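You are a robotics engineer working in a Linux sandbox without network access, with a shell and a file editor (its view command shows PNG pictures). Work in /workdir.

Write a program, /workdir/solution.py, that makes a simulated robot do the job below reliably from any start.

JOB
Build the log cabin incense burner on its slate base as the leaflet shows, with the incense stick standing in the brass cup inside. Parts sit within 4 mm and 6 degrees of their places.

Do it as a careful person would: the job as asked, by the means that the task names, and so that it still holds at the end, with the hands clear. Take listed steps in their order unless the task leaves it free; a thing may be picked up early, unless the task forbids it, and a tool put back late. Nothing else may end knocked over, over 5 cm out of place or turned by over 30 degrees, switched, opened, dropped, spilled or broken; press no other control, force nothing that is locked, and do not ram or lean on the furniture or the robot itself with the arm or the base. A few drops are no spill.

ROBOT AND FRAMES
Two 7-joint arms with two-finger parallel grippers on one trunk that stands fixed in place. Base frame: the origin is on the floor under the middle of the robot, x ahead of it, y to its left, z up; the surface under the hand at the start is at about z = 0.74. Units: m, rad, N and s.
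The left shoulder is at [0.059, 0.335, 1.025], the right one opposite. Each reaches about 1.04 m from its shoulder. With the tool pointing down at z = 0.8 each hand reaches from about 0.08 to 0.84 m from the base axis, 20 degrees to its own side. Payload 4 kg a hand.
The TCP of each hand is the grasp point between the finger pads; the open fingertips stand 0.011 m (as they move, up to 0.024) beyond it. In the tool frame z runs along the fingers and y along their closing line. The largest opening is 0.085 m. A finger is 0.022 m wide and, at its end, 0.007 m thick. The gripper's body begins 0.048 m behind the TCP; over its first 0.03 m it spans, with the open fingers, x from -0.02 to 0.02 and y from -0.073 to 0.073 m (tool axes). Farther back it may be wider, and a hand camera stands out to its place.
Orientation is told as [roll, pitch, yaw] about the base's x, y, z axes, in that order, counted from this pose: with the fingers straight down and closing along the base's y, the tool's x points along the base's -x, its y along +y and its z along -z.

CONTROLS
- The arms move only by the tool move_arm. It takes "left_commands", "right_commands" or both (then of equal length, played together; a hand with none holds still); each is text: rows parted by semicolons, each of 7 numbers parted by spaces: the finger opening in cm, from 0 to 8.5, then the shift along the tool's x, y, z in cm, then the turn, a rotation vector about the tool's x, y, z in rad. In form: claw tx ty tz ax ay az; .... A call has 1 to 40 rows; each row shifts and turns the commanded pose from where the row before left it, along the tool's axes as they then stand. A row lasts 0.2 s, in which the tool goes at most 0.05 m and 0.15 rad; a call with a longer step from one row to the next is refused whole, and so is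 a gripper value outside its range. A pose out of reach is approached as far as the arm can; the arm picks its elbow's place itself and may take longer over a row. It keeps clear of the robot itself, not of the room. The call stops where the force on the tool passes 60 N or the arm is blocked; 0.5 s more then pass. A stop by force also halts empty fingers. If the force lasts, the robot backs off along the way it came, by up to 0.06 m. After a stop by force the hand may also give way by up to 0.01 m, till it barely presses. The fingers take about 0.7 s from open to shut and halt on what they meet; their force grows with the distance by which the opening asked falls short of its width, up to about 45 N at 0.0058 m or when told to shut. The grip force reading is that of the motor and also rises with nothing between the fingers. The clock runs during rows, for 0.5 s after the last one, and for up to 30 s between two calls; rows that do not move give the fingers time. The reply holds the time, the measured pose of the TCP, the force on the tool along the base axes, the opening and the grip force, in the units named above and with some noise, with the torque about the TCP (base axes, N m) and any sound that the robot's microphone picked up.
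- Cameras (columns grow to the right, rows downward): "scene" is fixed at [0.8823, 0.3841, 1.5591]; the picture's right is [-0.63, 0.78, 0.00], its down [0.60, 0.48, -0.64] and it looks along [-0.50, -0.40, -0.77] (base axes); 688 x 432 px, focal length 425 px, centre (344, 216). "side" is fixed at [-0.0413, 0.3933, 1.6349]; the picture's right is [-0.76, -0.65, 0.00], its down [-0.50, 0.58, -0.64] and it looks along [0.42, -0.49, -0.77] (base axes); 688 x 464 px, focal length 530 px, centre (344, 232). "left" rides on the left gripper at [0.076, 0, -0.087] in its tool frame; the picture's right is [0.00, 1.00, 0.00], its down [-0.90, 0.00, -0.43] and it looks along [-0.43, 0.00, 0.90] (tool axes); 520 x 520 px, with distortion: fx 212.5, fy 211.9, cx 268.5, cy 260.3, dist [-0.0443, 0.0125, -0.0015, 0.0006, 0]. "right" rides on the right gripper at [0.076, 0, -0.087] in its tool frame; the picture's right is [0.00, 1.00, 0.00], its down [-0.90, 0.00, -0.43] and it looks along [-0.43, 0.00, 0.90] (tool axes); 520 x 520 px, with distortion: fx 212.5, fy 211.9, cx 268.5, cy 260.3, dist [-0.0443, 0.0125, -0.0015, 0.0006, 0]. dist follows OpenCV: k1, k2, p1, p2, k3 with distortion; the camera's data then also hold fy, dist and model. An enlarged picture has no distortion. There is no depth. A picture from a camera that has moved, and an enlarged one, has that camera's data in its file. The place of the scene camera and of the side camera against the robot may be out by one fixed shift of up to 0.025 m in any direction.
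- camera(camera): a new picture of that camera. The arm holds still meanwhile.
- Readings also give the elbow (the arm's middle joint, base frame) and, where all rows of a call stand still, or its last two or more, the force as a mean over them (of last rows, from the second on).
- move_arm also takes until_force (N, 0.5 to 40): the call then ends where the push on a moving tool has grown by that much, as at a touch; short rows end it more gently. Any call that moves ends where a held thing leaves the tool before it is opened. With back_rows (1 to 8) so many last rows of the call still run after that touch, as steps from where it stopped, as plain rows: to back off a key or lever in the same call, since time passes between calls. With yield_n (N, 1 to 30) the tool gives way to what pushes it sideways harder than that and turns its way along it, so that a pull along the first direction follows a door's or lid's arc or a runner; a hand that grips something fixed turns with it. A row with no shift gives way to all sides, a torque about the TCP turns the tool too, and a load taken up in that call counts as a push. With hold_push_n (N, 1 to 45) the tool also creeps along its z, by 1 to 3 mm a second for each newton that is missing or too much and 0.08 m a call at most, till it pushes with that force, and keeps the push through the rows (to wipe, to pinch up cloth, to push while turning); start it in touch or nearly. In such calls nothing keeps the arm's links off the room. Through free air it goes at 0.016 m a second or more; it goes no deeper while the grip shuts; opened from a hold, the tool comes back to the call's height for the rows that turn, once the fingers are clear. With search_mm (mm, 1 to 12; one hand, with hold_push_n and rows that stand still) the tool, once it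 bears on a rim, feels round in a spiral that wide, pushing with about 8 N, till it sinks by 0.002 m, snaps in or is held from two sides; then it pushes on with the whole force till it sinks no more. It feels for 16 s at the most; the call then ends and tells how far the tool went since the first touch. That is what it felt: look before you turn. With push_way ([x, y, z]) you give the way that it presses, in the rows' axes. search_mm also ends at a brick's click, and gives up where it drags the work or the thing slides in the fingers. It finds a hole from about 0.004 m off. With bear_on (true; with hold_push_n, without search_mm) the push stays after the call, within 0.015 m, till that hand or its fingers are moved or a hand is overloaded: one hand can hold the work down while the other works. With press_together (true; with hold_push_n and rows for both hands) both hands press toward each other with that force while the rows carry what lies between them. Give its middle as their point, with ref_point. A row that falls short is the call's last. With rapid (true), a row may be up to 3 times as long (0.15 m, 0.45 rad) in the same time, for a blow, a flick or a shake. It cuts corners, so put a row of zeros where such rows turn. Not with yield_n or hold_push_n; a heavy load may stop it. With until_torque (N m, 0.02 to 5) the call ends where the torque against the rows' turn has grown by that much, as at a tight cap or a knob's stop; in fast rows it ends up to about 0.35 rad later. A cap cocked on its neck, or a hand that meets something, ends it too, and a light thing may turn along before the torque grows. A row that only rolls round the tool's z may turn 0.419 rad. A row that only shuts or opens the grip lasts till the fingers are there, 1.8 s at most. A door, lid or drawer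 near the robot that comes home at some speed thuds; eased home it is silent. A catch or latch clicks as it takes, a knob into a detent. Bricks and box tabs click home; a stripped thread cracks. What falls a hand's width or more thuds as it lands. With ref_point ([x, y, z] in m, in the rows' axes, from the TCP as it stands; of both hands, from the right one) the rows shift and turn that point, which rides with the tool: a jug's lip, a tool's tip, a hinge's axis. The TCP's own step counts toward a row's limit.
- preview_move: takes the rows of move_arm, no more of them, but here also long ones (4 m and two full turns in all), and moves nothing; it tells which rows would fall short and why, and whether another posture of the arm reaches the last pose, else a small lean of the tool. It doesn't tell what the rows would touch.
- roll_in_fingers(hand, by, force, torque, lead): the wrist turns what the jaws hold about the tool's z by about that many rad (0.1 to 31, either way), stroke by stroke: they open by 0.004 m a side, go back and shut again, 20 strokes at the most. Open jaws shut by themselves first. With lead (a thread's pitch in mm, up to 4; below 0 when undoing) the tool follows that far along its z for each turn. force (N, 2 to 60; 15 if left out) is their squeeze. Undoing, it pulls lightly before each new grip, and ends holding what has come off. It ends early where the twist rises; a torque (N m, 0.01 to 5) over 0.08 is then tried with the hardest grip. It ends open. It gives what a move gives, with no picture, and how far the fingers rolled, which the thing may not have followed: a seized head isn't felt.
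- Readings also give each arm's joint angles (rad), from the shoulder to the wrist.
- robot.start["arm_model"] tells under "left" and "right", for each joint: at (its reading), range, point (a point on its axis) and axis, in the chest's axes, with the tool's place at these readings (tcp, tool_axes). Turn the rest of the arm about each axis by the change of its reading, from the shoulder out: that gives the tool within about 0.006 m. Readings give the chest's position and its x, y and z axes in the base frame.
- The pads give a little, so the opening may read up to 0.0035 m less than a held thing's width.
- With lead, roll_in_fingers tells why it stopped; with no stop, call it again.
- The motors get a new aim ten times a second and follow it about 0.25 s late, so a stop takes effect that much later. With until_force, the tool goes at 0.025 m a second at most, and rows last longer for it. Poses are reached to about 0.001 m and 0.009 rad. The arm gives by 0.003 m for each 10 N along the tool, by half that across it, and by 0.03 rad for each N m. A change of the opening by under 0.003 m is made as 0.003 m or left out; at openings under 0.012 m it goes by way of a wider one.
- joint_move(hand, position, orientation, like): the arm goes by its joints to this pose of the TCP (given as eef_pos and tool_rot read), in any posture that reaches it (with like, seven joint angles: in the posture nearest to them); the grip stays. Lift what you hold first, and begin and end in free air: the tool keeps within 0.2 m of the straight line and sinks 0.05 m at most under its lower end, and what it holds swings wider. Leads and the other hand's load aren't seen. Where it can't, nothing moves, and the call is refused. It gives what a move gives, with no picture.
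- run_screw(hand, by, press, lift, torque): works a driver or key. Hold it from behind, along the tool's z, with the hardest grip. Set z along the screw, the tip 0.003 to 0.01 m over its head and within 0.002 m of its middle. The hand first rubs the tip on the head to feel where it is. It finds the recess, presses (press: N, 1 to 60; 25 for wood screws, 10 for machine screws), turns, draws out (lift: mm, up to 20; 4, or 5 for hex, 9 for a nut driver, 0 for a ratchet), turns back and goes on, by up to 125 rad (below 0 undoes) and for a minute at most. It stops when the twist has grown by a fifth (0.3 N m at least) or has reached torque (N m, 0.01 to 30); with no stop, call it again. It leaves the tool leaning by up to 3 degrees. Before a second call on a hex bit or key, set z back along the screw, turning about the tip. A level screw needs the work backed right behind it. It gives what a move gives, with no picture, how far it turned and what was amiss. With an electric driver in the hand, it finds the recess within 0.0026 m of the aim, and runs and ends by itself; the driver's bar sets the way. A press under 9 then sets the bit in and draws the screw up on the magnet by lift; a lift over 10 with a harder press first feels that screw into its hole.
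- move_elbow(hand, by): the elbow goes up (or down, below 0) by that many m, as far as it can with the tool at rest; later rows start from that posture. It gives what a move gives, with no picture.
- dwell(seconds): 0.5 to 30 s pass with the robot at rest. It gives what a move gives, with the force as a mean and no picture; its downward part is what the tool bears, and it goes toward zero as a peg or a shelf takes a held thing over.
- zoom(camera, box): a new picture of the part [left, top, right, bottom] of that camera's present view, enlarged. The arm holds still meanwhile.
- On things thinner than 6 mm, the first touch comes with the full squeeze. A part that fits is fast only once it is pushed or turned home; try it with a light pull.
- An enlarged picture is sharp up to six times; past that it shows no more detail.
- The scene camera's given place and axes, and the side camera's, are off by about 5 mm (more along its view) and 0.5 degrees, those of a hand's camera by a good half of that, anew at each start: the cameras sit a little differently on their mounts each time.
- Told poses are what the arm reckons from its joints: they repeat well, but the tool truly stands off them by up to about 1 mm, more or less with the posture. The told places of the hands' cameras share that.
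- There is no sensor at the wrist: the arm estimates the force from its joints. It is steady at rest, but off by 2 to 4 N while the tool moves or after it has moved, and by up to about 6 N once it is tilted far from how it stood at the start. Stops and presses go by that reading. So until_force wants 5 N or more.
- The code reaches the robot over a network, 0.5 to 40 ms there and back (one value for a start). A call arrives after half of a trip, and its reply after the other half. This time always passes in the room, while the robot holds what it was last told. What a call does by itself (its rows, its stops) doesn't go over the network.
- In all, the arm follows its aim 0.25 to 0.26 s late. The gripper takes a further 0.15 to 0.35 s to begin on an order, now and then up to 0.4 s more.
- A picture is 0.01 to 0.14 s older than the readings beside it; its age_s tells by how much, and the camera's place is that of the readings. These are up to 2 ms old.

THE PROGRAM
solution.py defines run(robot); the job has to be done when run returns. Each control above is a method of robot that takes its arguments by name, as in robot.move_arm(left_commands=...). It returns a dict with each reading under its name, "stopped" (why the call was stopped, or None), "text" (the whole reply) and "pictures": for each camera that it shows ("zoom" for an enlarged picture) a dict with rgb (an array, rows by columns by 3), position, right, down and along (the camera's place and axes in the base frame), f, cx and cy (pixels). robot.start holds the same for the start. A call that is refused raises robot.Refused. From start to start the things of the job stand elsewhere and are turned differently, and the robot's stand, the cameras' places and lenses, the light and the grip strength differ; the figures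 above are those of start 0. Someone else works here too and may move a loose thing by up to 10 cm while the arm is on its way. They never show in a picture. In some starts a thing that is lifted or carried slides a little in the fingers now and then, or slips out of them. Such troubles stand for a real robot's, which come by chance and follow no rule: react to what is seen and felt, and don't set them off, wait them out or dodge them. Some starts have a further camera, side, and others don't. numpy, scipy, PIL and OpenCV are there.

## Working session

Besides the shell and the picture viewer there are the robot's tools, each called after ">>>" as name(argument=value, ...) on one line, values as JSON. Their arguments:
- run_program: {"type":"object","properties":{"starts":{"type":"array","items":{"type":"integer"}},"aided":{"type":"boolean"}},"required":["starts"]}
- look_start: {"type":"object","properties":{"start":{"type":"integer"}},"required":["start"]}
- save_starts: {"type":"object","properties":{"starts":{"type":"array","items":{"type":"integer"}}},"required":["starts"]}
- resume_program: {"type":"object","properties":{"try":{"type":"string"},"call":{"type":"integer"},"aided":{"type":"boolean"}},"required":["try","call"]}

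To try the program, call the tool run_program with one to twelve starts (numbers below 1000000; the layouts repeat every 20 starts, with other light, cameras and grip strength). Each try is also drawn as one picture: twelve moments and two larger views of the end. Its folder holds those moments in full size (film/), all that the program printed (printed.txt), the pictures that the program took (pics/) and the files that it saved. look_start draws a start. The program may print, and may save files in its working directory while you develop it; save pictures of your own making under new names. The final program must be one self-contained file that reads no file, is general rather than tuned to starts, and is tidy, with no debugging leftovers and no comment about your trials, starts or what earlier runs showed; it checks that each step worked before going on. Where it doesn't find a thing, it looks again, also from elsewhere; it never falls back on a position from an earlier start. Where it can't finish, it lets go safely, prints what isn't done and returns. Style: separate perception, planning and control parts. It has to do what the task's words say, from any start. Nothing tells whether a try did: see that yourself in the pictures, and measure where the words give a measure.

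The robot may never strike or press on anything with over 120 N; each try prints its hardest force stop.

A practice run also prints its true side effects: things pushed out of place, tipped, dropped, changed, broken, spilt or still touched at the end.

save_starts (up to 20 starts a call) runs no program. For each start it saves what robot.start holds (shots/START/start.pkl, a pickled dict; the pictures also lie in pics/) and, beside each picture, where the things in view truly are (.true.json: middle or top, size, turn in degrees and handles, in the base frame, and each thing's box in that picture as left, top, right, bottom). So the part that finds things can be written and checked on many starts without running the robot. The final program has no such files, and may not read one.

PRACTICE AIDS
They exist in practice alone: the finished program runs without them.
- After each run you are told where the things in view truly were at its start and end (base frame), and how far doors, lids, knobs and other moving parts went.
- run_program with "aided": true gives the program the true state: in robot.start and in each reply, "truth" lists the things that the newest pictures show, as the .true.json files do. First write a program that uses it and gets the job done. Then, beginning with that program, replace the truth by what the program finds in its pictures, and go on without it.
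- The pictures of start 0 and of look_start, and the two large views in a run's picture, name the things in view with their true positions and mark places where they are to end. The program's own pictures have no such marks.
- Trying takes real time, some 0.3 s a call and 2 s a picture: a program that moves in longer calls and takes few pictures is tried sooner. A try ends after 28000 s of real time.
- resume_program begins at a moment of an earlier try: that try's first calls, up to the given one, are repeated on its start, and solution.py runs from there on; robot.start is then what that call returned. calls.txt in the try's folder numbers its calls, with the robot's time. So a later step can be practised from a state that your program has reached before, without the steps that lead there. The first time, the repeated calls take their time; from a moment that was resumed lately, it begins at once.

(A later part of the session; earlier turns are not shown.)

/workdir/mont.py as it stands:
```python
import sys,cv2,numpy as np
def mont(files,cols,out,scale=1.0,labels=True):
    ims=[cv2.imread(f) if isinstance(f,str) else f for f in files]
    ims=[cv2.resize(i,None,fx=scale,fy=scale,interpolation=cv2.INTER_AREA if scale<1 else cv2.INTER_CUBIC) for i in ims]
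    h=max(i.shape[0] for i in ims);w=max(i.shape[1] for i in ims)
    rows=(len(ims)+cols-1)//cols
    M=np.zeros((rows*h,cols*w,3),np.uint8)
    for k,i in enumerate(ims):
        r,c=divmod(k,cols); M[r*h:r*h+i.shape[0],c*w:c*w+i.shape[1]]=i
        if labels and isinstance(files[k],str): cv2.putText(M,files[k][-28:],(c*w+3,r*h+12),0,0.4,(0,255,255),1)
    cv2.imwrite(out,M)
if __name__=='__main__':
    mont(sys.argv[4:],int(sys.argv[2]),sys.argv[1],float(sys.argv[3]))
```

```bash
cd /workdir && grep -n -i "doorway" runs/012_start16/trace.txt | cut -c1-220 | tail -50; echo ....; tail -60 runs/012_start16/trace.txt | cut -c1-250
```

```text
6:  55.2 #30 search 4s short log 0.98 [471 -129 752] r0; short log 0.94 [445 -306 753] r0; gable 0.96 [712 310 771] r0; roof 0.94 [687 -212 786] r0; long log 0.90 [559 307 752] r0; short log 0.91 [514 -427 753] r0; short
180: 245.1 #185 PICK 0s left doorway 0.88 [423 -74 768] r0; of 12 z [-0.00 0.00 -1.00] open 52 cost 2.5
181: 248.5 #187    fit fit_with_ret doorway s0.98 n307 d [0.5 -1.1 -0.8] [0.1 0.0 0.2]
182: 249.8 #189    fit fit_with_ret doorway s0.98 n224 d [0.0 0.0 -0.8] [0.1 0.0 0.0]
185: 253.5 #192    fit sight_load doorway s0.98 n186 d [-1.6 -1.2 -1.1] [0.3 -0.7 0.3]
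186: 253.5 #192    fit sight_load doorway s0.98 n185 d [-1.4 -1.1 -1.5] [0.3 -0.8 0.3]
187: 253.5 #192    fit fit_with_ret doorway s0.98 n185 d [-1.4 -1.1 -1.5] [0.4 -0.9 0.4]
188: 259.0 #194    fit sight_load doorway s0.96 n187 d [0.1 -0.0 0.0] [-0.0 0.2 0.1]
189: 259.0 #194    fit sight_load doorway s0.96 n185 d [0.1 -0.1 -0.1] [-0.0 0.1 0.2]
190: 259.0 #194    fit fit_with_ret doorway s0.95 n184 d [0.1 -0.1 -0.2] [0.0 -0.0 0.2]
192: 260.9 #197    fit sight_load doorway s0.93 n37 d [-0.1 0.0 0.9] [-0.0 1.3 0.0]
193: 260.9 #197    fit sight_load doorway s0.93 n37 d [-1.8 0.0 2.9] [-0.0 1.1 0.0]
194: 260.9 #197    fit fit_with_ret doorway s0.93 n37 d [2.0 0.0 1.8] [-0.1 6.0 0.1]
196: 260.9 #198 TROUBLE the doorway cannot be put in as it is held [606 -3 822] 7.4s after grasp []
197: 260.9 #198 LANDING 0s doorway 1.00 [448 -60 768] r0;
198: 263.6 #200    fit sight_load doorway s0.97 n172 d [-0.3 -0.0 -0.6] [0.1 -1.4 -0.0]
199: 263.6 #200    fit sight_load doorway s0.98 n172 d [-0.2 0.0 -0.7] [0.1 -1.4 -0.0]
200: 263.6 #200    fit fit_with_ret doorway s0.98 n173 d [0.0 0.0 -1.1] [0.1 -1.6 0.0]
204: 283.7 #213    explain doorway 0.82 [449 -60 769] r0;
209: 291.3 #221    explain doorway 0.77 [449 -60 768] r0;
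214: 291.3 #221 PICK 0s right doorway 0.77 [449 -60 768] r0; of 12 z [-0.00 -0.00 -1.00] open 52 cost 2.3
215: 295.0 #223    fit fit_with_ret doorway s0.99 n330 d [0.2 -0.2 -0.5] [-0.1 0.0 -0.6]
216: 296.3 #225    fit fit_with_ret doorway s0.99 n237 d [-0.0 -0.2 -0.4] [-0.1 0.0 -0.0]
219: 300.0 #228    fit sight_load doorway s0.99 n203 d [0.5 -0.6 -0.8] [0.3 -0.5 -0.1]
220: 300.0 #228    fit sight_load doorway s0.98 n205 d [0.6 -0.6 -0.9] [0.3 -0.6 -0.1]
221: 300.0 #228    fit fit_with_ret doorway s0.99 n205 d [0.8 -0.6 -1.2] [0.5 -0.7 -0.0]
222: 302.5 #230    fit sight_load doorway s0.96 n207 d [0.2 -0.0 -0.4] [0.0 -0.2 0.1]
223: 302.5 #230    fit sight_load doorway s0.97 n203 d [0.2 -0.1 -0.5] [0.0 -0.3 0.1]
224: 302.5 #230    fit fit_with_ret doorway s0.97 n202 d [0.3 -0.0 -0.6] [0.1 -0.3 0.1]
226: 304.3 #233    fit sight_load doorway s0.93 n38 d [-0.1 -0.0 0.7] [0.0 0.9 -0.2]
227: 304.3 #233    fit sight_load doorway s0.93 n37 d [-1.1 -0.0 1.8] [0.0 0.7 -0.2]
228: 304.3 #233    fit fit_with_ret doorway s0.93 n38 d [2.1 0.0 1.7] [-0.0 6.1 -0.0]
232: 308.6 #238    explain doorway 0.91 [604 -5 785] rNone up[-0.00 -0.00 1.00];
275: 363.9 #282    explain doorway 0.75 [604 -6 783] rNone up[-0.00 -0.00 1.00];
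326: 433.9 #329    explain doorway 0.44 [603 -10 782] rNone up[0.02 0.09 1.00];
327: 433.9 #329 stray 3s doorway -> doorway 0.00 [609 5 766] r0;
330: 433.9 #329 reviewed 4s built 13 missing [] doorway 0.44 [603 -10 782] rNone up[0.02 0.09 1.00]; TRUE
....
 363.9 #282    explain incense stick 0.75 [626 72 773] rNone up[-0.00 -0.00 1.00];
 363.9 #282    explain doorway 0.75 [604 -6 783] rNone up[-0.00 -0.00 1.00];
 363.9 #282    explain gable 0.89 [558 91 839] rNone up[-0.00 0.00 1.00];
 363.9 #282    explain gable 0.84 [693 54 838] rNone up[-0.00 0.00 1.00];
 363.9 #282 reviewed 1s built 12 missing [] TRUE
 363.9 #282 PICK 0s right roof 0.94 [687 -212 786] r0; of 12 z [-0.03 0.21 -0.98] open 46 cost 1.5
 374.7 #285    fit sight_cabin slate base s0.87 n185 d [-0.4 1.0 1.4] [0.0 0.0 0.1]
 379.6 #287    fit fit_with_ret roof s0.95 n299 d [0.1 0.3 0.6] [0.0 -0.0 0.0]
 380.9 #289    fit fit_with_ret roof s0.96 n271 d [0.1 0.2 0.1] [0.0 -0.0 -0.0]
 383.2 #290   move right True  left [0.4 -0.3 -0.5] 0.3deg F [1.6 -0.3 1.6] gap 46.0 sq 0
 385.2 #291   grasp #14 gap 32.0 sq 26
 385.2 #292    fit sight_load roof s0.93 n203 d [-0.1 -0.8 0.2] [0.1 0.1 -0.2]
 385.2 #292    fit sight_load roof s0.93 n202 d [-0.1 -0.8 0.2] [0.0 0.1 -0.2]
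 385.2 #292    fit fit_with_ret roof s0.93 n202 d [-0.2 -0.8 0.3] [0.0 0.1 -0.2]
 390.2 #294    fit sight_load roof s0.85 n203 d [-0.0 0.1 0.1] [0.0 0.0 0.1]
 390.2 #294    fit sight_load roof s0.85 n203 d [-0.0 0.1 0.1] [0.0 0.0 0.1]
 390.2 #294    fit fit_with_ret roof s0.86 n204 d [-0.0 0.1 0.1] [0.0 0.0 0.1]
 390.2 #294    fit fit_with_ret roof s0.86 n204 d [-0.0 0.1 -9.9] [0.0 -0.0 0.1]
 390.2 #294    fit fit_with_ret roof s0.86 n202 d [-7.3 0.1 1.4] [0.0 -11.4 0.1]
 390.2 #294    fit fit_with_ret roof s0.86 n204 d [7.4 0.1 0.2] [0.0 11.5 0.1]
 390.2 #295    fit sight_cabin slate base s0.00 n0 d [0.0 0.0 0.0] [0.0 0.0 0.0]
 392.1 #297    fit sight_load roof s0.85 n201 d [-0.0 -0.0 0.0] [0.0 0.0 0.0]
 392.1 #297    fit sight_load roof s0.86 n201 d [-0.0 -0.0 0.0] [0.0 0.0 0.0]
 392.1 #297    fit fit_with_ret roof s0.86 n201 d [-0.0 -0.0 0.0] [0.0 0.0 0.0]
 392.1 #297    fit fit_with_ret roof s0.86 n202 d [-0.0 -0.0 -10.0] [0.0 0.0 0.0]
 392.1 #297    fit fit_with_ret roof s0.86 n201 d [-7.3 -0.0 1.3] [0.0 -11.4 0.0]
 392.1 #297    fit fit_with_ret roof s0.86 n201 d [7.4 -0.0 0.2] [0.0 11.5 0.0]
 392.1 #298    fit sight_cabin slate base s0.00 n0 d [0.0 0.0 0.0] [0.0 0.0 0.0]
 394.3 #299   move right True  left [-0.7 -0.7 -0.2] 0.3deg F [1.0 0.5 -0.2] gap 32.0 sq 25
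 397.3 #302    fit sight_cabin slate base s0.91 n31 d [-0.0 -0.1 -0.0] [0.0 -0.0 -0.0]
 397.3 #302    explain roof 0.95 [625 73 863] rNone up[-0.00 -0.00 1.00];
 397.3 #302 PICK 0s right chimney 0.89 [417 96 757] r0; of 48 z [0.17 -0.12 -0.98] open 46 cost 0.8
 400.6 #304    fit fit_with_ret chimney s0.99 n280 d [-0.9 -0.2 -0.2] [0.0 0.0 0.1]
 402.5 #306    fit fit_with_ret chimney s0.99 n491 d [-0.0 0.2 -0.2] [0.0 0.0 -0.0]
 404.5 #307   move right True  left [0.7 0.2 -0.6] 0.1deg F [1.0 0.0 0.0] gap 46.8 sq 0
 406.3 #308   grasp #15 gap 32.0 sq 25
 406.3 #309    fit sight_load chimney s0.99 n360 d [0.2 -0.6 0.2] [0.2 0.2 -0.0]
 406.3 #309    fit sight_load chimney s0.99 n360 d [0.2 -0.6 0.2] [0.2 0.2 -0.0]
 406.3 #309    fit fit_with_ret chimney s0.99 n358 d [0.2 -0.7 0.2] [0.5 0.3 0.1]
 409.9 #311    fit sight_load chimney s0.99 n337 d [-0.0 -0.0 0.0] [0.1 0.0 0.0]
 409.9 #311    fit sight_load chimney s0.99 n338 d [-0.0 -0.0 0.0] [0.1 0.0 0.0]
 409.9 #311    fit fit_with_ret chimney s0.99 n338 d [-0.0 -0.0 0.0] [0.2 0.0 0.1]
 409.9 #312    fit sight_cabin slate base s0.90 n62 d [1.2 -0.3 -0.9] [-0.2 0.0 -0.0]
 413.7 #314    fit sight_load chimney s0.98 n312 d [-0.0 -0.0 -0.0] [0.1 0.0 -0.0]
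 413.7 #314    fit sight_load chimney s0.98 n311 d [0.0 -0.0 -0.0] [0.1 0.0 -0.0]
 413.7 #314    fit fit_with_ret chimney s0.98 n313 d [0.0 -0.0 -0.0] [0.1 0.0 0.0]
 413.7 #315    fit sight_cabin slate base s0.85 n17 d [0.0 -0.2 -1.1] [-0.2 -0.0 0.0]
 415.8 #316   move right True  left [0.6 -0.2 -0.2] 0.3deg F [2.1 0.0 1.3] gap 32.0 sq 26
 418.6 #319    fit sight_cabin slate base s0.88 n31 d [0.1 -0.1 0.4] [-0.1 -0.1 0.0]
 418.6 #319    explain chimney 0.96 [627 74 910] rNone up[0.00 -0.01 1.00];
 420.0 #320 REVIEW [626 72]
 433.9 #329    fit fitted slate base s0.89 n296 d [0.2 -1.2 -1.3] [0.0 0.1 -0.1]
 433.9 #329    explain doorway 0.44 [603 -10 782] rNone up[0.02 0.09 1.00];
 433.9 #329 stray 3s doorway -> doorway 0.00 [609 5 766] r0;
 433.9 #329    explain roof 0.89 [627 72 860] rNone up[-0.00 -0.01 1.00];
 433.9 #329    explain chimney 0.95 [627 73 908] rNone up[-0.00 -0.01 1.00];
 433.9 #329 reviewed 4s built 13 missing [] doorway 0.44 [603 -10 782] rNone up[0.02 0.09 1.00]; TRUE
 433.9 #329 PICK 0s none 12
 433.9 #329 PICK 3s none 964
 433.9 #329 PICK 0s none 964
```

```bash
cd /workdir && cat src/50_search.py src/60_reach.py; cat bench.py; cat build.sh; cat record.py
```

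```text
# ---------------------------------------------------------------------------
# Perception: searching the table
# ---------------------------------------------------------------------------

CELL = 0.004
LAYERS = np.array([4, 11, 19, 29, 40, 52, 68]) * MM
PRINTED, BARE = len(COLOURS), len(COLOURS) + 1
Find = collections.namedtuple("Find", "kind pose score rest", defaults=[1.0, 0])


class Volume:
    """What the pictures agree on in layers over the table: which material stands where, and where it is bare."""

    def __init__(self, pictures, area, screens=()):
        self.xs, self.ys = (np.arange(low, high, CELL) for low, high in area.T)
        flat = np.stack(np.meshgrid(self.xs, self.ys, indexing="ij"), -1)
        self.cells = np.zeros((BARE + 1, len(LAYERS), *flat.shape[:2]), np.float32)
        stuff, bare = self.cells[:BARE], self.cells[BARE]
        views = np.zeros_like(bare)
        for picture in pictures:
            odds = picture.materials(cv2.GaussianBlur(picture.rgb, (0, 0), 0.7))
            odds = [*odds, odds[[STONE, SLATE, GREEN]].sum(0)]
            clear = picture.clear_of_hand * picture.spread(picture.expect(solids(screens), picture.grid)[2] == TABLE)
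            for k, height in enumerate(LAYERS):
                pixels = picture.project(np.dstack([flat, np.full(flat.shape[:2], TABLE_TOP + height)]))
                seen = picture.holds(pixels) * picture.sample(pixels, clear)
                shows = np.array([picture.sample(pixels, image) for image in odds]) * seen
                bare[k] = np.maximum(bare[k], shows[TABLE])
                stuff[:, k] += shows
                views[k] += seen
        stuff /= np.maximum(views, 0.5)
        stuff[WOOD:PRINTED] *= 1 - 0.7 * bare
        bare[views < 0.5] = 0.5

    def table_outline(self):
        """The lowest and highest x and y of the table top."""
        top = cv2.morphologyEx((self.cells[BARE, 0] > 0.6).astype(np.uint8), cv2.MORPH_OPEN, np.ones((5, 5)))
        xs, ys = self.xs[top.sum(1) > 0.15 / CELL], self.ys[top.sum(0) > 0.1 / CELL]
        return np.array([[xs[0], ys[0]], [xs[-1], ys[-1]]]) if len(xs) and len(ys) else WORK_AREA

    def erase(self, find):
        """Takes the place of a thing that has been found for empty."""
        flat = np.stack(np.meshgrid(self.xs, self.ys, indexing="ij"), -1)
        near = np.linalg.norm(flat - find.pose[:2, 3], axis=2) < find.kind.solid.radius + 0.02
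        foot = np.c_[flat[near], np.full(near.sum(), TABLE_TOP + 0.01)]
        near[near] = find.kind.hull.clearance(apply(inverse(find.pose), foot)) < 0.006
        self.cells[:BARE, :, near] = 0
        self.cells[BARE][:, near] = 0.7

    def matches(self, kind, most):
        """The best poses of a thing that stands upright on the table."""
        inside, outside = probes(kind)
        pad = int(2 * kind.solid.radius / CELL) + 6
        size = self.cells.shape[2:]
        padded = functools.cache(lambda channel, layer: np.pad(self.cells[channel, layer], pad))

        def agreement(groups, heading, floor):
            product = np.ones(size, np.float32)
            for channel, points in groups:
                total = np.zeros(size, np.float32)
                cells = np.round(points[:, :2] @ turn(heading * UP)[:2, :2].T / CELL).astype(int) + pad
                for (i, j), layer in zip(cells, points[:, 2].astype(int)):
                    total += padded(channel, layer)[i:i + size[0], j:j + size[1]]
                product *= floor + total / len(points)
            return product ** (1 / len(groups))

        span = 2 * np.pi / kind.folds
        peaks = []
        for heading in np.linspace(0, span, int(span * min(kind.solid.radius, 0.15) / 0.008) + 1, endpoint=False):
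            score = agreement(inside, heading, 0.01) * agreement(outside, heading, 0.15)
            i, j = np.nonzero((score > 0.06) & (score == cv2.dilate(score, np.ones((5, 5), np.uint8))))
            peaks += zip(score[i, j], self.xs[i], self.ys[j], np.full(len(i), heading))
        chosen = []
        for score, x, y, heading in sorted(peaks, reverse=True):
            if len(chosen) == most or (chosen and score < 0.3 * chosen[0][0]):
                break
            if not any(np.hypot(x - u, y - v) < 0.018 and abs(wrap((heading - h) * 2 * np.pi / span)) < 2 / span
                       for _, u, v, h in chosen):
                chosen.append((score, x, y, heading))
        return [pose((x, y, TABLE_TOP), turn(heading * UP)) @ kind.rests[0] for _, x, y, heading in chosen]


@functools.cache
def probes(kind):
    """Points (x, y, layer) within an upright thing, by the material over them, and beside it, by side.

    Of the leaflet only the front counts, as it hides all behind that.
    """
    low, high = kind.solid.low[:2], kind.solid.high[:2]
    xs, ys = (np.arange(np.floor(a / CELL) - 3, b / CELL + 3) * CELL for a, b in zip(low, high))
    if kind is LEAFLET:
        ys = ys[ys < low[1] + 0.025]
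    grid = thinned(np.array(list(itertools.product(xs, ys, range(len(LAYERS))))), 12000)
    local = apply(inverse(kind.rests[0]), np.c_[grid[:, :2], LAYERS[grid[:, 2].astype(int)]])
    gap = kind.hull.clearance(local)
    within = np.flatnonzero((kind.solid.clearance(local) < -1.0 * MM) & (gap > -0.014))[:90]
    cover = np.array([kind.solid.cast(point + UP, -UP[None])[2][0] for point in local[within]])
    inside = [(material, grid[within[cover == material]]) for material in set(cover) if np.sum(cover == material) > 5]
    beside = grid[(gap > 4 * MM) & (gap < 9 * MM) & (grid[:, 2] < 4)]
    side = np.c_[low - beside[:, :2], beside[:, :2] - high].argmax(1)
    if kind is LEAFLET:
        return [(PRINTED, grid[within])], [(TABLE, beside[side == k][:14]) for k in set(side)]
    return inside, [(BARE, beside[side == k][:14]) for k in set(side)]


def thinned(rows, most):
    return rows[np.random.default_rng(0).permutation(len(rows))[:most]]


def best_views(pictures, kind, T, most):
    """The pictures that show most of the thing, and largest."""
    points = apply(T, thinned(kind.skin, 60))
    worth = []
    for picture in pictures:
        pixels = picture.project(points)
        share = np.mean(picture.holds(pixels) * picture.sample(pixels[None], picture.clear_of_hand)[0])
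        steep = unit(picture.camera[:3, 3] - T[:3, 3])[2]
        worth.append((share > 0.25) * share ** 2 * steep * picture.f / distance(picture.camera, T))
    return [pictures[k] for k in np.argsort(worth)[::-1][:most] if worth[k] > 0.15 * max(worth)]


def clash(a, b):
    """Whether two finds claim the same room."""
    def share(inner, outer):
        points = apply(inverse(outer.pose) @ inner.pose, thinned(inner.kind.skin, 150))
        return np.mean(outer.kind.solid.clearance(0.9 * points + 0.1 * points.mean(0)) < -0.5 * MM)
    return distance(a.pose, b.pose) < a.kind.solid.radius + b.kind.solid.radius and max(share(a, b), share(b, a)) > 0.1


def solids(finds):
    return [(find.kind.solid, find.pose) for find in finds]


def ends_agree(pictures, find, others):
    """Whether a log's ends are where the wood ends; long and short logs differ in little else."""
    if find.kind not in LOGS:
        return True
    for end in both(1):
        steps = itertools.product((-12, -9, -6, 7, 10, 13), (-4, 0, 4), (0,))
        points = apply(find.pose, (np.array(list(steps)) * MM + [find.kind.solid.high[0], 0, 0]) * end)
        within, beyond = [], []
        for picture in pictures:
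            pixels = picture.project(points)
            _, _, material, which = picture.expect([*solids([find, *others]), picture.hand], pixels)
            seen = picture.holds(pixels) & (picture.sample(pixels[None], picture.clear_of_hand)[0] > 0.5)
            wood = picture.materials(picture.sample(pixels[None])[0])[WOOD]
            for shares, these in ((within, which == 0), (beyond, np.isin(material, (TABLE, SLATE)))):
                if np.sum(these & seen) > 3:
                    shares.append(wood[these & seen].mean())
        if within and np.median(within) < 0.35 or beyond and min(beyond) > 0.65:
            return False
    return True


def search(pictures, volume, kinds, known=()):
    """Finds all things of these kinds that stand upright on the table, besides the known ones."""
    def fitted(find, others, reaches):
        views = best_views(pictures, find.kind, find.pose, 3)
        fit = fit_shape(views, find.kind.shape, find.pose, solids(others), reaches=reaches)
        find = Find(find.kind, fit.pose, fit.score)
        return find if ends_agree(views, find, others) else find._replace(score=0.0)

    def wanted(kind):
        return kind.count - sum(find.kind is kind for find in [*known, *found])

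    found = []
    for least in (0.75, 0.6, 0.4):
        others = [*known, *found]
        for find in others:
            volume.erase(find)
        guesses = [Find(kind, T) for kind in kinds if wanted(kind) for T in volume.matches(kind, 3 * wanted(kind) + 5)]
        candidates = [fitted(guess, others, (24, 12, 6, 3) if guess.kind.solid.radius > 0.12 else (8, 4, 2.5))
                      for guess in guesses if not any(clash(guess, find) for find in others)]
        for find in sorted(candidates, key=lambda find: -find.score):
            if find.score > least and wanted(find.kind) and not any(clash(find, other) for other in [*known, *found]):
                found.append(find)
    return [fitted(find, [*known, *found[:k], *found[k + 1:]], (4, 2.5)) for k, find in enumerate(found)]


# ---------------------------------------------------------------------------
# Planning: what an arm can reach
# ---------------------------------------------------------------------------

FINGERS_DOWN = np.diag([-1.0, 1.0, -1.0])
NEAREST, FARTHEST = 0.275, 0.722
MOST_TWIST = 2.8


def tool_rotation(heading, lean=(0, 0, 0)):
    """Fingers down with the camera's side towards `heading`, then leant by a turn vector."""
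    return turn(lean) @ turn((heading - np.pi) * UP) @ FINGERS_DOWN


def heading_and_lean(T):
    axis = np.cross(-UP, T[:3, 2])
    lean = unit(axis) * np.arctan2(np.linalg.norm(axis), -T[2, 2])
    x = turn(-lean) @ T[:3, 0]
    return np.arctan2(x[1], x[0]), lean


class Reach:
    """An elbow-up model of one arm; its methods take one tool pose or a stack of them."""

    def __init__(self, start, side):
        model = start["arm_model"][side]
        shoulder, elbow, wrist = np.array(model["point"])[[1, 3, 5]]
        self.shoulder = np.array(start["chest position"]) + shoulder @ np.array(start["chest axes"])
        self.upper, self.fore = np.linalg.norm(elbow - shoulder), np.linalg.norm(wrist - elbow)
        self.hand = np.linalg.norm(model["tcp"] - wrist)
        self.twist_sign = -np.sign(model["axis"][6][2])

    def wrist(self, T):
        return T[..., :3, 3] - self.hand * T[..., :3, 2] - self.shoulder

    def bearing(self, T):
        wrist = self.wrist(T)
        return np.arctan2(wrist[..., 1], wrist[..., 0])

    def posture(self, T):
        """The wrist's distance from the shoulder, its bend and its twist."""
        wrist, x, z = self.wrist(T), T[..., :3, 0], T[..., :3, 2]
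        span = np.linalg.norm(wrist, axis=-1)
        out = unit(wrist)
        up = unit(UP - out * out[..., 2:])
        cosine = np.clip((span ** 2 + self.fore ** 2 - self.upper ** 2) / (2 * span * self.fore), -1, 1)[..., None]
        forearm = cosine * out - np.sqrt(1 - cosine ** 2) * up
        hinge = unit(np.cross(forearm, z))
        bend = np.arccos(np.clip((forearm * z).sum(-1), -1, 1))
        bend = np.where((hinge * np.cross(UP, out)).sum(-1) > 0, bend, -bend)
        return span, bend, np.arctan2(-(x * hinge).sum(-1), (x * np.cross(z, hinge)).sum(-1))

    def strain(self, T):
        """Zero for an easy pose, rising towards the joints' ends, infinite beyond them."""
        span, bend, twist = self.posture(T)
        margins = np.array([(FARTHEST - span) / 0.04, (span - NEAREST) / 0.06, (bend - 0.25) / 0.35,
                            (1.95 - bend) / 0.2, (MOST_TWIST - np.abs(twist)) / 0.6])
        return np.where(margins.min(0) < 0, np.inf, 1.5 * (np.maximum(1 - margins, 0) ** 2).sum(0))

    def pulled_in(self, T):
        """The pose moved level, towards or away from the shoulder, till the wrist is within reach."""
        wrist = self.wrist(T)
        level = np.hypot(*wrist[:2])
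        limits = np.sqrt(np.maximum(np.array([NEAREST + 0.01, FARTHEST - 0.003]) ** 2 - wrist[2] ** 2, 0.2 ** 2))
        return shifted(T, np.r_[wrist[:2], 0] * (np.clip(level, *limits) / level - 1))

    def sweep(self, start, twist, goal):
        """Poses from start, where the wrist has this twist, to goal, turning the way the wrist can."""
        (heading0, lean0), (heading1, lean1) = heading_and_lean(start), heading_and_lean(goal)
        about_right = self.bearing(goal) - self.bearing(start) - (self.posture(goal)[2] - twist)
        swing = about_right + wrap(heading1 - heading0 - about_right)
        count = int(max(distance(start, goal) / 0.046, np.hypot(swing, np.linalg.norm(lean1 - lean0)) / 0.14)) + 1
        return [pose(start[:3, 3] + s * (goal[:3, 3] - start[:3, 3]),
                     tool_rotation(heading0 + s * swing, lean0 + s * (lean1 - lean0)))
                for s in np.linspace(0, 1, count + 1)]
from dev import *
import os
def calibrated(run,last=31):
    """log, all pictures (eyes calibrated as the program would), the survey's wide pictures, truth at start, base"""
    L=load_log(run,last); eyes,P=log_pictures(L); 
    seen={}
    for _,_,r in L[:31]:
        for t in r.get('truth') or []: seen[(t['name'],tuple(t['centre']))]=t
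    truth=true_finds(seen.values()); tb=[t for t in truth if t.kind is BASE][0].pose; W=[]
    for s in ('right','left'):
        mine=[p for p in P if p.side==s][:7]; e=eyes[s]; e.white=table_colour(mine[0])
        f=fit_shape(mine[:4],BASE.shape,tb,eye=e,reaches=(14,7,3,1.5,1.2)); W+=[mine[0]]+mine[4:]
    k=0
    for i,(n,kw,r) in enumerate(L):
        if n=='zoom' and kw['camera'] in eyes: P[k].call=i; k+=1
    return L,P,W,truth,Find(BASE,f.pose)
def err(f,truth): return min([pose_err(f.kind,f.pose,t.pose) for t in truth if t.kind is f.kind]+[(999,0)])
RUNS=['010_start5','010_start6','010_start4','011_start0','011_start7','011_start8','011_start9','011_start10','011_start11','011_start12']
#!/bin/bash
# build.sh            -> final program;  build.sh x.py -> dev program with logging wrapper and x.py's overrides
cd /workdir
if [ -z "$1" ]; then cat src/*.py > solution.py; else (cat src/*.py | sed 's/^def run(robot)/def main(robot)/'; cat devtail.py; echo; cat "$@") > solution.py; fi
python3 -c "import ast;ast.parse(open('solution.py').read())" && wc -l solution.py
"""record.py RUN : replays a logged run through src_v2 and stores the inputs of its top-level fits."""
import sys,glob,pickle
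exec(''.join(open(f).read() for f in sorted(glob.glob('/workdir/src_v2/*.py'))))
class Done(BaseException): pass
class Replay:
    class Refused(Exception): pass
    def __init__(s,L,last): s.L=L; s.i=0; s.start=L[0][2]; s.last=last
    def __getattr__(s,name):
        def call(**kw):
            s.i+=1
            if s.i>=min(len(s.L),s.last): raise Done
            n,k,r=s.L[s.i]
            if n!=name or (n=='zoom' and max(abs(a-b) for a,b in zip(k['box'],kw['box']))>2): print('diverged',s.i); raise Done
            return r
        return call
KN={id(k.solid):k.name for k in (BASE,LEAFLET,*PARTS)}
for run_ in sys.argv[1:]:
    name,last=run_.split(':')
    L=pickle.load(open(f'/workdir/runs/{name}/log.pkl','rb'))[:int(last)]
    for _,_,r in L:
        for p in r['pictures'].values(): p['rgb']=cv2.imdecode(p['rgb'],1)
    R=Replay(L,int(last)); out=[]
    _look=globals().setdefault('LOOK',Arm.look); _fit=globals().setdefault('FIT',fit_shape)
    def look(self,*a,**k): p=_look(self,*a,**k); p.call=R.i; return p
    Arm.look=look
    def fit_shape(pictures,shape,guess,others=(),frame=None,doubt=ON_TABLE,reaches=(10,4,1.5),eye=None):
        f=_fit(pictures,shape,guess,others,frame,doubt,reaches,eye)
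        fr=sys._getframe(1); who=fr.f_code.co_name
        if who=='fit_with_retries': who=fr.f_back.f_code.co_name if 'step' not in fr.f_locals else None
        elif who=='sight_load': who=None
        if who in('sight','sight_load','sight_cabin','sits'):
            out.append(dict(who=who,call=pictures[0].call,error=pictures[0].eye.error.copy(),shape=[(KN[id(s)],T) for s,T in shape],guess=guess,others=[(KN[id(s)],T) for s,T in others],frame=frame,doubt=doubt,reaches=reaches,pose=f.pose,score=f.score,seen=f.seen))
        return f
    try: run(R)
    except Done: pass
    pickle.dump(out,open(f'/workdir/bench/{name}.pkl','wb')); print(name,R.i,len(out))
```

```bash
cd /workdir && cat dev.py | head -80; ls runs/012_start16 runs/012_start16/pics | head -30
```

```text
import glob,pickle,sys,json,time
exec(''.join(open(f).read() for f in sorted(glob.glob('/workdir/src/*.py'))))
from mont import mont
def bgr(rgb): return cv2.cvtColor(np.ascontiguousarray(rgb).astype(np.uint8),cv2.COLOR_RGB2BGR)
TN={'slate base':BASE,'incense stick':STICK,'short notched log':SHORT_LOG,'long notched log':LONG_LOG,'cabin gable':GABLE,'cabin doorway':DOORWAY,'cabin roof':ROOF,'stone chimney':CHIMNEY,'log cabin leaflet':LEAFLET}
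def true_finds(things):
    return [Find(TN[t['name']],pose(t['centre'])@about('z',t['yaw'])@pose(-TN[t['name']].solid.middle),1) for t in things if t['name'] in TN]
def pose_err(kind,A,B):
    return min((distance(A@S@pose(kind.solid.middle),B@pose(kind.solid.middle))*1000+(0 if kind is STICK else angle(A@S,B)*57.3),distance(A@S@pose(kind.solid.middle),B@pose(kind.solid.middle))*1000,0 if kind is STICK else angle(A@S,B)*57.3) for S in kind.symmetries)[1:]
def toolof(r,s): return pose(r[s+'_eef_pos'],Rotation.from_euler('xyz',r[s+'_tool_rot']).as_matrix()@np.diag([-1.,1,-1]))
def log_pictures(L):
    st=L[0][2]; eyes={s:Eye(st['pictures'][s],toolof(st,s)) for s in('left','right')}; out=[]; last=st
    for n,k,r in L:
        if 'time_s' in r: last=r
        if n=='zoom' and k['camera'] in eyes:
            p=Picture(r['pictures']['zoom'],eyes[k['camera']],last[k['camera']+'_finger_gap']); p.side=k['camera']; p.truth=r.get('truth'); p.t=last['time_s']; out.append(p)
    return eyes,out
def draw(p,bodies,col=(0,255,255)):
    im=bgr(p.rgb).copy()
    for b in bodies:
        try: px=outline(p,[b],[o for o in bodies if o is not b],900)[1]
        except Exception as e: continue
        for u,v in px: cv2.circle(im,(int(u),int(v)),0,col,-1)
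    return im
def all_true(i):
    seen={}
    for f in sorted(glob.glob(f'/workdir/shots/{i}/pics/*.true.json')):
        for t in json.load(open(f))['things']: seen[(t['name'],tuple(t['centre']))]=t
    return list(seen.values())
def load_log(run,last=None):
    L=pickle.load(open(glob.glob(f'/workdir/runs/{run}*/log.pkl')[0] if not run.endswith('pkl') else run,'rb'))[:last]
    for _,_,r in L:
        for p in r['pictures'].values(): p['rgb']=cv2.imdecode(p['rgb'],1)
    return L
np.set_printoptions(linewidth=200,suppress=True)
def log_truth(L):
    seen={}
    for _,_,r in L:
        for t in r.get('truth') or []: seen[(t['name'],tuple(t['centre']))]=t
    return true_finds(seen.values())
def survey_log(run):
    L=load_log(run); eyes,P=log_pictures(L); truth=log_truth(L)
    if run.startswith('008'): P=P[1::3]
    tb=[t for t in truth if t.kind is BASE][0].pose
    for s,e in eyes.items():
        mine=[p for p in P if p.side==s]; p=[q for q in mine if q.f<210][1 if run.startswith('007') else 0]
        g=np.dstack(np.meshgrid(np.arange(.4,.7,.005),np.arange(-.3,.3,.005),[0.74])).reshape(-1,3); px=p.project(g); px=px[p.holds(px)]
        e.white=table_colour(p.sample(px[None])[0])
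        f=fit_shape(mine,BASE.shape,tb,eye=e,reaches=(12,6,3,1.5,1.2))
    return P,truth,Find(BASE,f.pose,1)
def colour_samples(p,bodies,rng,n=400):
    u,v=np.meshgrid(np.arange(0,520,4)+.5,np.arange(0,520,4)+.5); px=np.c_[u.ravel(),v.ravel()]; r=p.rays(px); o=p.camera[:3,3]
    d,_,m,w=cast_all(bodies,o,r); X=o+r*((0.74-o[2])/np.minimum(r[:,2],-1e-3))[:,None]
    m=np.where((w<0)&~((X[:,0]>.38)&(X[:,0]<.75)&(np.abs(X[:,1])<.45)),-1,m).reshape(u.shape); m[p.clear_of_hand[::4,::4]<.5]=-1
    out=[]
    for k in range(9):
        e=cv2.erode((m==k).astype(np.uint8),np.ones((3,3) if k not in(OLIVE,STONE,RED) or p.f>210 else (2,2)))>0
        c=p.rgb[::4,::4][e]
        if len(c): out.append((k,c[rng.permutation(len(c))[:n]],p.eye.white))
    return out
def colour_report(data):
  for k,n in enumerate('TABLE WOOD SLATE GREEN RED OLIVE STONE BRASS BLACK PAPER'.split()):
    D=[(c,t) for kk,c,t in data if kk==k]
    if not D: continue
    f=np.vstack([np.log((c+6)/(t+6)) for c,t in D]);u=f[:,0]-f[:,1];v=f[:,2]-f[:,1];l=f.mean(1)
    odds=np.hstack([material_odds(c,t) for c,t in D]); print(n,len(f),np.round(odds.mean(1),2),end='\n   ')
    for a in np.arange(-2.4,0.6,0.3):
        s=(l>=a)&(l<a+0.3)
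        if s.mean()>0.015: print('[%.2f %d%% u%.2f/%.3f v%.2f/%.3f]'%(a+.15,100*s.mean(),np.median(u[s]),1.48*np.median(np.abs(u[s]-np.median(u[s]))),np.median(v[s]),1.48*np.median(np.abs(v[s]-np.median(v[s])))),end=' ')
    print()
runs/012_start16:
calls.txt
film
film.png
log.pkl
pics
printed.txt
solution.py
trace.txt

runs/012_start16/pics:
000_left.json
000_left.png
000_right.json
000_right.png
000_scene.json
000_scene.png
000_side.json
000_side.png
004_zoom.json
004_zoom.png
006_zoom.json
006_zoom.png
009_zoom.json
009_zoom.png
011_zoom.json
011_zoom.png
014_zoom.json
014_zoom.png
016_zoom.json
```

```bash
cd /workdir && cat mont.py; cat > show.py <<'EOF'
"""show.py RUN call call ... -> /tmp/m.png montage of zoom pictures"""
import sys,cv2,numpy as np,glob
run=sys.argv[1]; ims=[]
for c in sys.argv[2:]:
    f=glob.glob(f'/workdir/runs/{run}/pics/{int(c):03d}_*.png')
    if not f: print('no',c); continue
    im=cv2.resize(cv2.imread(f[0]),(400,400),interpolation=cv2.INTER_AREA); cv2.putText(im,c,(5,18),0,0.6,(0,0,255),2); ims.append(im)
while len(ims)%3 and len(ims)>3: ims.append(np.zeros_like(ims[0]))
cv2.imwrite('/tmp/m.png',np.vstack([np.hstack(ims[i:i+3]) for i in range(0,len(ims),3)]))
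EOF
ls runs/012_start16/pics | grep png | tail -30 | tr '\n' ' '; python3 show.py 012_start16 197 198 322 325 327 329
```

```text
import sys,cv2,numpy as np
def mont(files,cols,out,scale=1.0,labels=True):
    ims=[cv2.imread(f) if isinstance(f,str) else f for f in files]
    ims=[cv2.resize(i,None,fx=scale,fy=scale,interpolation=cv2.INTER_AREA if scale<1 else cv2.INTER_CUBIC) for i in ims]
    h=max(i.shape[0] for i in ims);w=max(i.shape[1] for i in ims)
    rows=(len(ims)+cols-1)//cols
    M=np.zeros((rows*h,cols*w,3),np.uint8)
    for k,i in enumerate(ims):
        r,c=divmod(k,cols); M[r*h:r*h+i.shape[0],c*w:c*w+i.shape[1]]=i
        if labels and isinstance(files[k],str): cv2.putText(M,files[k][-28:],(c*w+3,r*h+12),0,0.4,(0,255,255),1)
    cv2.imwrite(out,M)
if __name__=='__main__':
    mont(sys.argv[4:],int(sys.argv[2]),sys.argv[1],float(sys.argv[3]))
299_zoom.png 300_zoom.png 303_zoom.png 304_zoom.png 308_zoom.png 311_zoom.png 313_zoom.png 315_zoom.png 317_zoom.png 321_zoom.png 323_zoom.png 325_zoom.png 328_zoom.png 331_zoom.png 332_zoom.png 334_zoom.png 335_zoom.png 339_zoom.png 341_zoom.png 343_zoom.png 346_zoom.png 348_zoom.png 349_zoom.png 352_zoom.png 353_zoom.png 357_zoom.png 361_zoom.png 363_zoom.png 365_zoom.png 367_zoom.png no 197
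no 322
no 327
no 329
```

View /tmp/m.png

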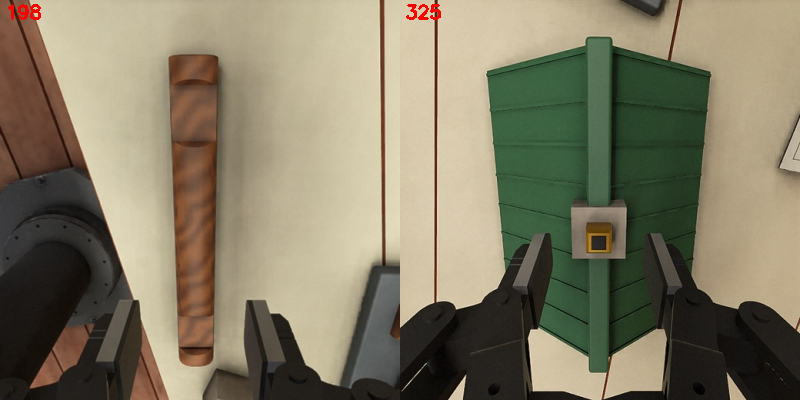

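```bash
cd /workdir && cat > show.py <<'EOF'
"""show.py RUN call call ... -> /tmp/m.png montage of zoom pictures, by index in log.pkl"""
import sys,cv2,numpy as np,pickle
L=pickle.load(open(f'/workdir/runs/{sys.argv[1]}/log.pkl','rb')); ims=[]
for c in sys.argv[2:]:
    c=int(c)
    while 'zoom' not in L[c][2]['pictures']: c-=1
    im=cv2.imdecode(L[c][2]['pictures']['zoom']['rgb'],1)[...,::-1]
    im=cv2.resize(im,(400,400),interpolation=cv2.INTER_AREA); cv2.putText(im,str(c),(5,18),0,0.6,(0,0,255),2); ims.append(im)
while len(ims)%3 and len(ims)>3: ims.append(np.zeros_like(ims[0]))
cv2.imwrite('/tmp/m.png',np.vstack([np.hstack(ims[i:i+3]) for i in range(0,len(ims),3)]))
EOF
python3 show.py 012_start16 197 198 323 325 327 329
```

```text
(no output)
```

View /tmp/m.png

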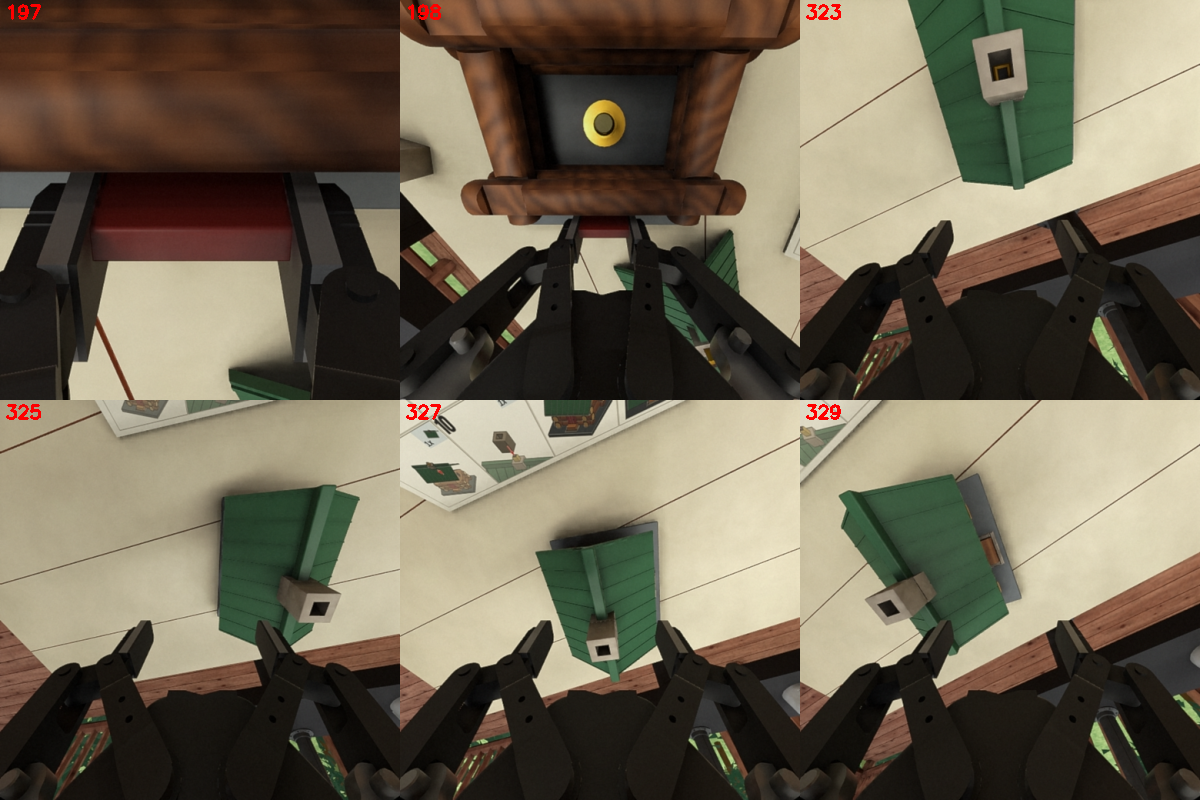

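```bash
cd /workdir && grep -n -B42 -A3 "does not go into" runs/012_start18/trace.txt | grep -v "fit_with_ret short log s0.[0-9]* n[0-9]* d .*XXX" | cut -c1-170; grep -h "sight_load" runs/012_*/trace.txt | awk '{k=$5; for(i=1;i<=NF;i++) if($i ~ /^n[0-9]+$/) print k, substr($i,2)}' | sort -k1,1 -k2,2n | awk '{a[$1]=a[$1]" "$2; n[$1]++} END{for(k in a){split(a[k],b," "); print k, n[k], b[1], b[int(n[k]*0.05)+1], b[int(n[k]*0.5)], b[n[k]]}}'
```

```text
99- 147.5 #112   grasp #5 gap 26.0 sq 28
100- 147.5 #113    fit sight_load long log s0.97 n335 d [-2.0 0.4 -0.5] [-0.1 -0.5 -0.2]
101- 147.5 #113    fit sight_load long log s0.97 n332 d [-2.1 0.4 -0.7] [-0.2 -0.6 -0.2]
102- 147.5 #113    fit fit_with_ret long log s0.98 n334 d [-2.2 0.5 -0.8] [-1.2 -0.5 -0.2]
103- 150.4 #115    fit sight_load long log s0.98 n313 d [-0.1 0.0 -0.4] [-0.1 -0.1 0.1]
104- 150.4 #115    fit sight_load long log s0.99 n312 d [-0.1 0.0 -0.4] [-0.1 -0.2 0.1]
105- 150.4 #115    fit fit_with_ret long log s0.99 n307 d [-0.2 0.0 -0.4] [-0.8 -0.1 0.1]
106- 150.4 #116    fit sight_cabin slate base s0.80 n228 d [-0.2 -0.7 0.5] [0.1 0.0 -0.0]
107- 152.3 #118    fit sight_load long log s0.90 n230 d [0.0 0.1 -0.2] [-0.1 -0.2 0.0]
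108- 152.3 #118    fit sight_load long log s0.91 n231 d [0.0 0.1 -0.3] [-0.1 -0.2 0.0]
109- 152.3 #118    fit fit_with_ret long log s0.92 n230 d [0.0 0.1 -0.3] [-0.5 -0.2 0.0]
110- 152.3 #119    fit sight_cabin slate base s0.92 n247 d [-0.2 0.2 -0.2] [0.0 0.0 0.1]
111- 154.2 #120   move left True  left [-0.2 2.6 -1.4] 0.6deg F [0.0 1.0 3.5] gap 26.0 sq 28
112- 156.9 #123    fit sight_cabin slate base s0.91 n251 d [0.4 -0.2 0.2] [0.0 -0.0 -0.0]
113- 156.9 #123    explain long log 0.93 [436 -0 782] rNone up[-0.01 0.01 1.00];
114- 156.9 #123 PICK 0s left short log 0.94 [348 -252 753] r0; of 168 z [-0.00 0.00 -1.00] open 40 cost 0.9
115- 160.7 #125    fit fit_with_ret short log s0.99 n399 d [-1.7 -0.1 -0.0] [0.0 0.0 0.1]
116- 162.1 #127    fit fit_with_ret short log s0.98 n451 d [0.4 0.2 0.1] [0.0 0.0 0.0]
117- 163.9 #128   move left True  left [-0.7 0.3 -0.8] 0.4deg F [-0.6 1.4 2.0] gap 40.5 sq 0
118- 165.6 #129   grasp #6 gap 26.0 sq 28
119- 165.6 #130    fit sight_load short log s0.95 n304 d [-2.8 0.4 0.3] [-0.1 -0.5 0.0]
120- 165.6 #130    fit sight_load short log s0.94 n304 d [-2.8 0.4 0.3] [-0.1 -0.4 0.0]
121- 165.6 #130    fit fit_with_ret short log s0.94 n304 d [-2.8 0.4 0.3] [-0.6 -0.6 0.0]
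122- 168.5 #132    fit sight_load short log s0.97 n279 d [-0.1 -0.0 -0.1] [-0.0 0.1 -0.0]
123- 168.5 #132    fit sight_load short log s0.97 n279 d [-0.1 -0.0 -0.2] [-0.0 0.1 -0.0]
124- 168.5 #132    fit fit_with_ret short log s0.97 n278 d [-0.1 0.0 -0.2] [-0.4 0.1 -0.0]
125- 168.5 #133    fit sight_cabin slate base s0.87 n246 d [0.6 0.1 -1.0] [-0.2 0.0 -0.1]
126- 170.1 #135    fit sight_load short log s0.95 n226 d [0.0 -0.0 -0.2] [-0.0 0.3 0.0]
127- 170.1 #135    fit sight_load short log s0.95 n226 d [0.0 -0.0 -0.2] [-0.0 0.3 0.0]
128- 170.1 #135    fit fit_with_ret short log s0.96 n228 d [0.1 0.0 -0.2] [-0.3 0.4 0.0]
129- 170.1 #136    fit sight_cabin slate base s0.82 n174 d [-0.1 0.3 0.0] [-0.2 0.0 0.1]
130- 172.1 #137   move left True  left [1.8 2.3 -2.1] 0.3deg F [0.5 0.9 3.7] gap 26.0 sq 28
131- 173.4 #139    fit sight_load short log s0.95 n215 d [0.1 0.0 -0.2] [-0.0 -0.4 -0.0]
132- 173.4 #139    fit sight_load short log s0.96 n216 d [0.1 0.0 -0.3] [-0.0 -0.5 -0.0]
133- 173.4 #139    fit fit_with_ret short log s0.96 n214 d [0.1 0.0 -0.2] [-0.3 -0.6 -0.0]
134- 173.4 #140    fit sight_cabin slate base s0.83 n188 d [-0.1 0.1 0.1] [-0.1 0.1 -0.1]
135- 175.4 #141   move left True  left [1.5 2.4 -2.1] 0.1deg F [-0.4 1.1 4.1] gap 26.0 sq 28
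136- 176.7 #143    fit sight_load short log s0.96 n203 d [0.1 0.0 -0.1] [-0.0 -0.5 0.0]
137- 176.7 #143    fit sight_load short log s0.97 n206 d [0.0 0.0 -0.1] [-0.0 -0.5 0.0]
138- 176.7 #143    fit fit_with_ret short log s0.96 n208 d [-0.0 0.0 -0.1] [-0.2 -0.7 0.0]
139- 176.7 #144    fit sight_cabin slate base s0.85 n192 d [0.2 0.2 0.0] [-0.1 0.0 0.0]
140- 178.7 #145   move left True  left [2.2 2.4 -1.9] 0.4deg F [-1.1 1.0 2.8] gap 26.0 sq 28
141: 180.0 #146 TROUBLE the short log does not go into its place [488 -69 809] 14.4s after grasp []
142- 180.0 #146 LANDING 0s short log 1.00 [480 -180 753] r0;
143- 182.5 #148    fit sight_load short log s0.98 n300 d [-0.0 -0.0 0.1] [-0.1 -0.4 0.0]
144- 182.5 #148    fit sight_load short log s0.98 n304 d [-0.0 -0.0 0.2] [-0.0 -0.4 0.0]
gable 96 84 88 102 172
chimney 48 274 292 326 367
short 212 142 159 226 336
long 194 164 178 262 335
roof 50 193 196 204 215
incense 48 60 63 71 78
doorway 56 36 37 191 207
```

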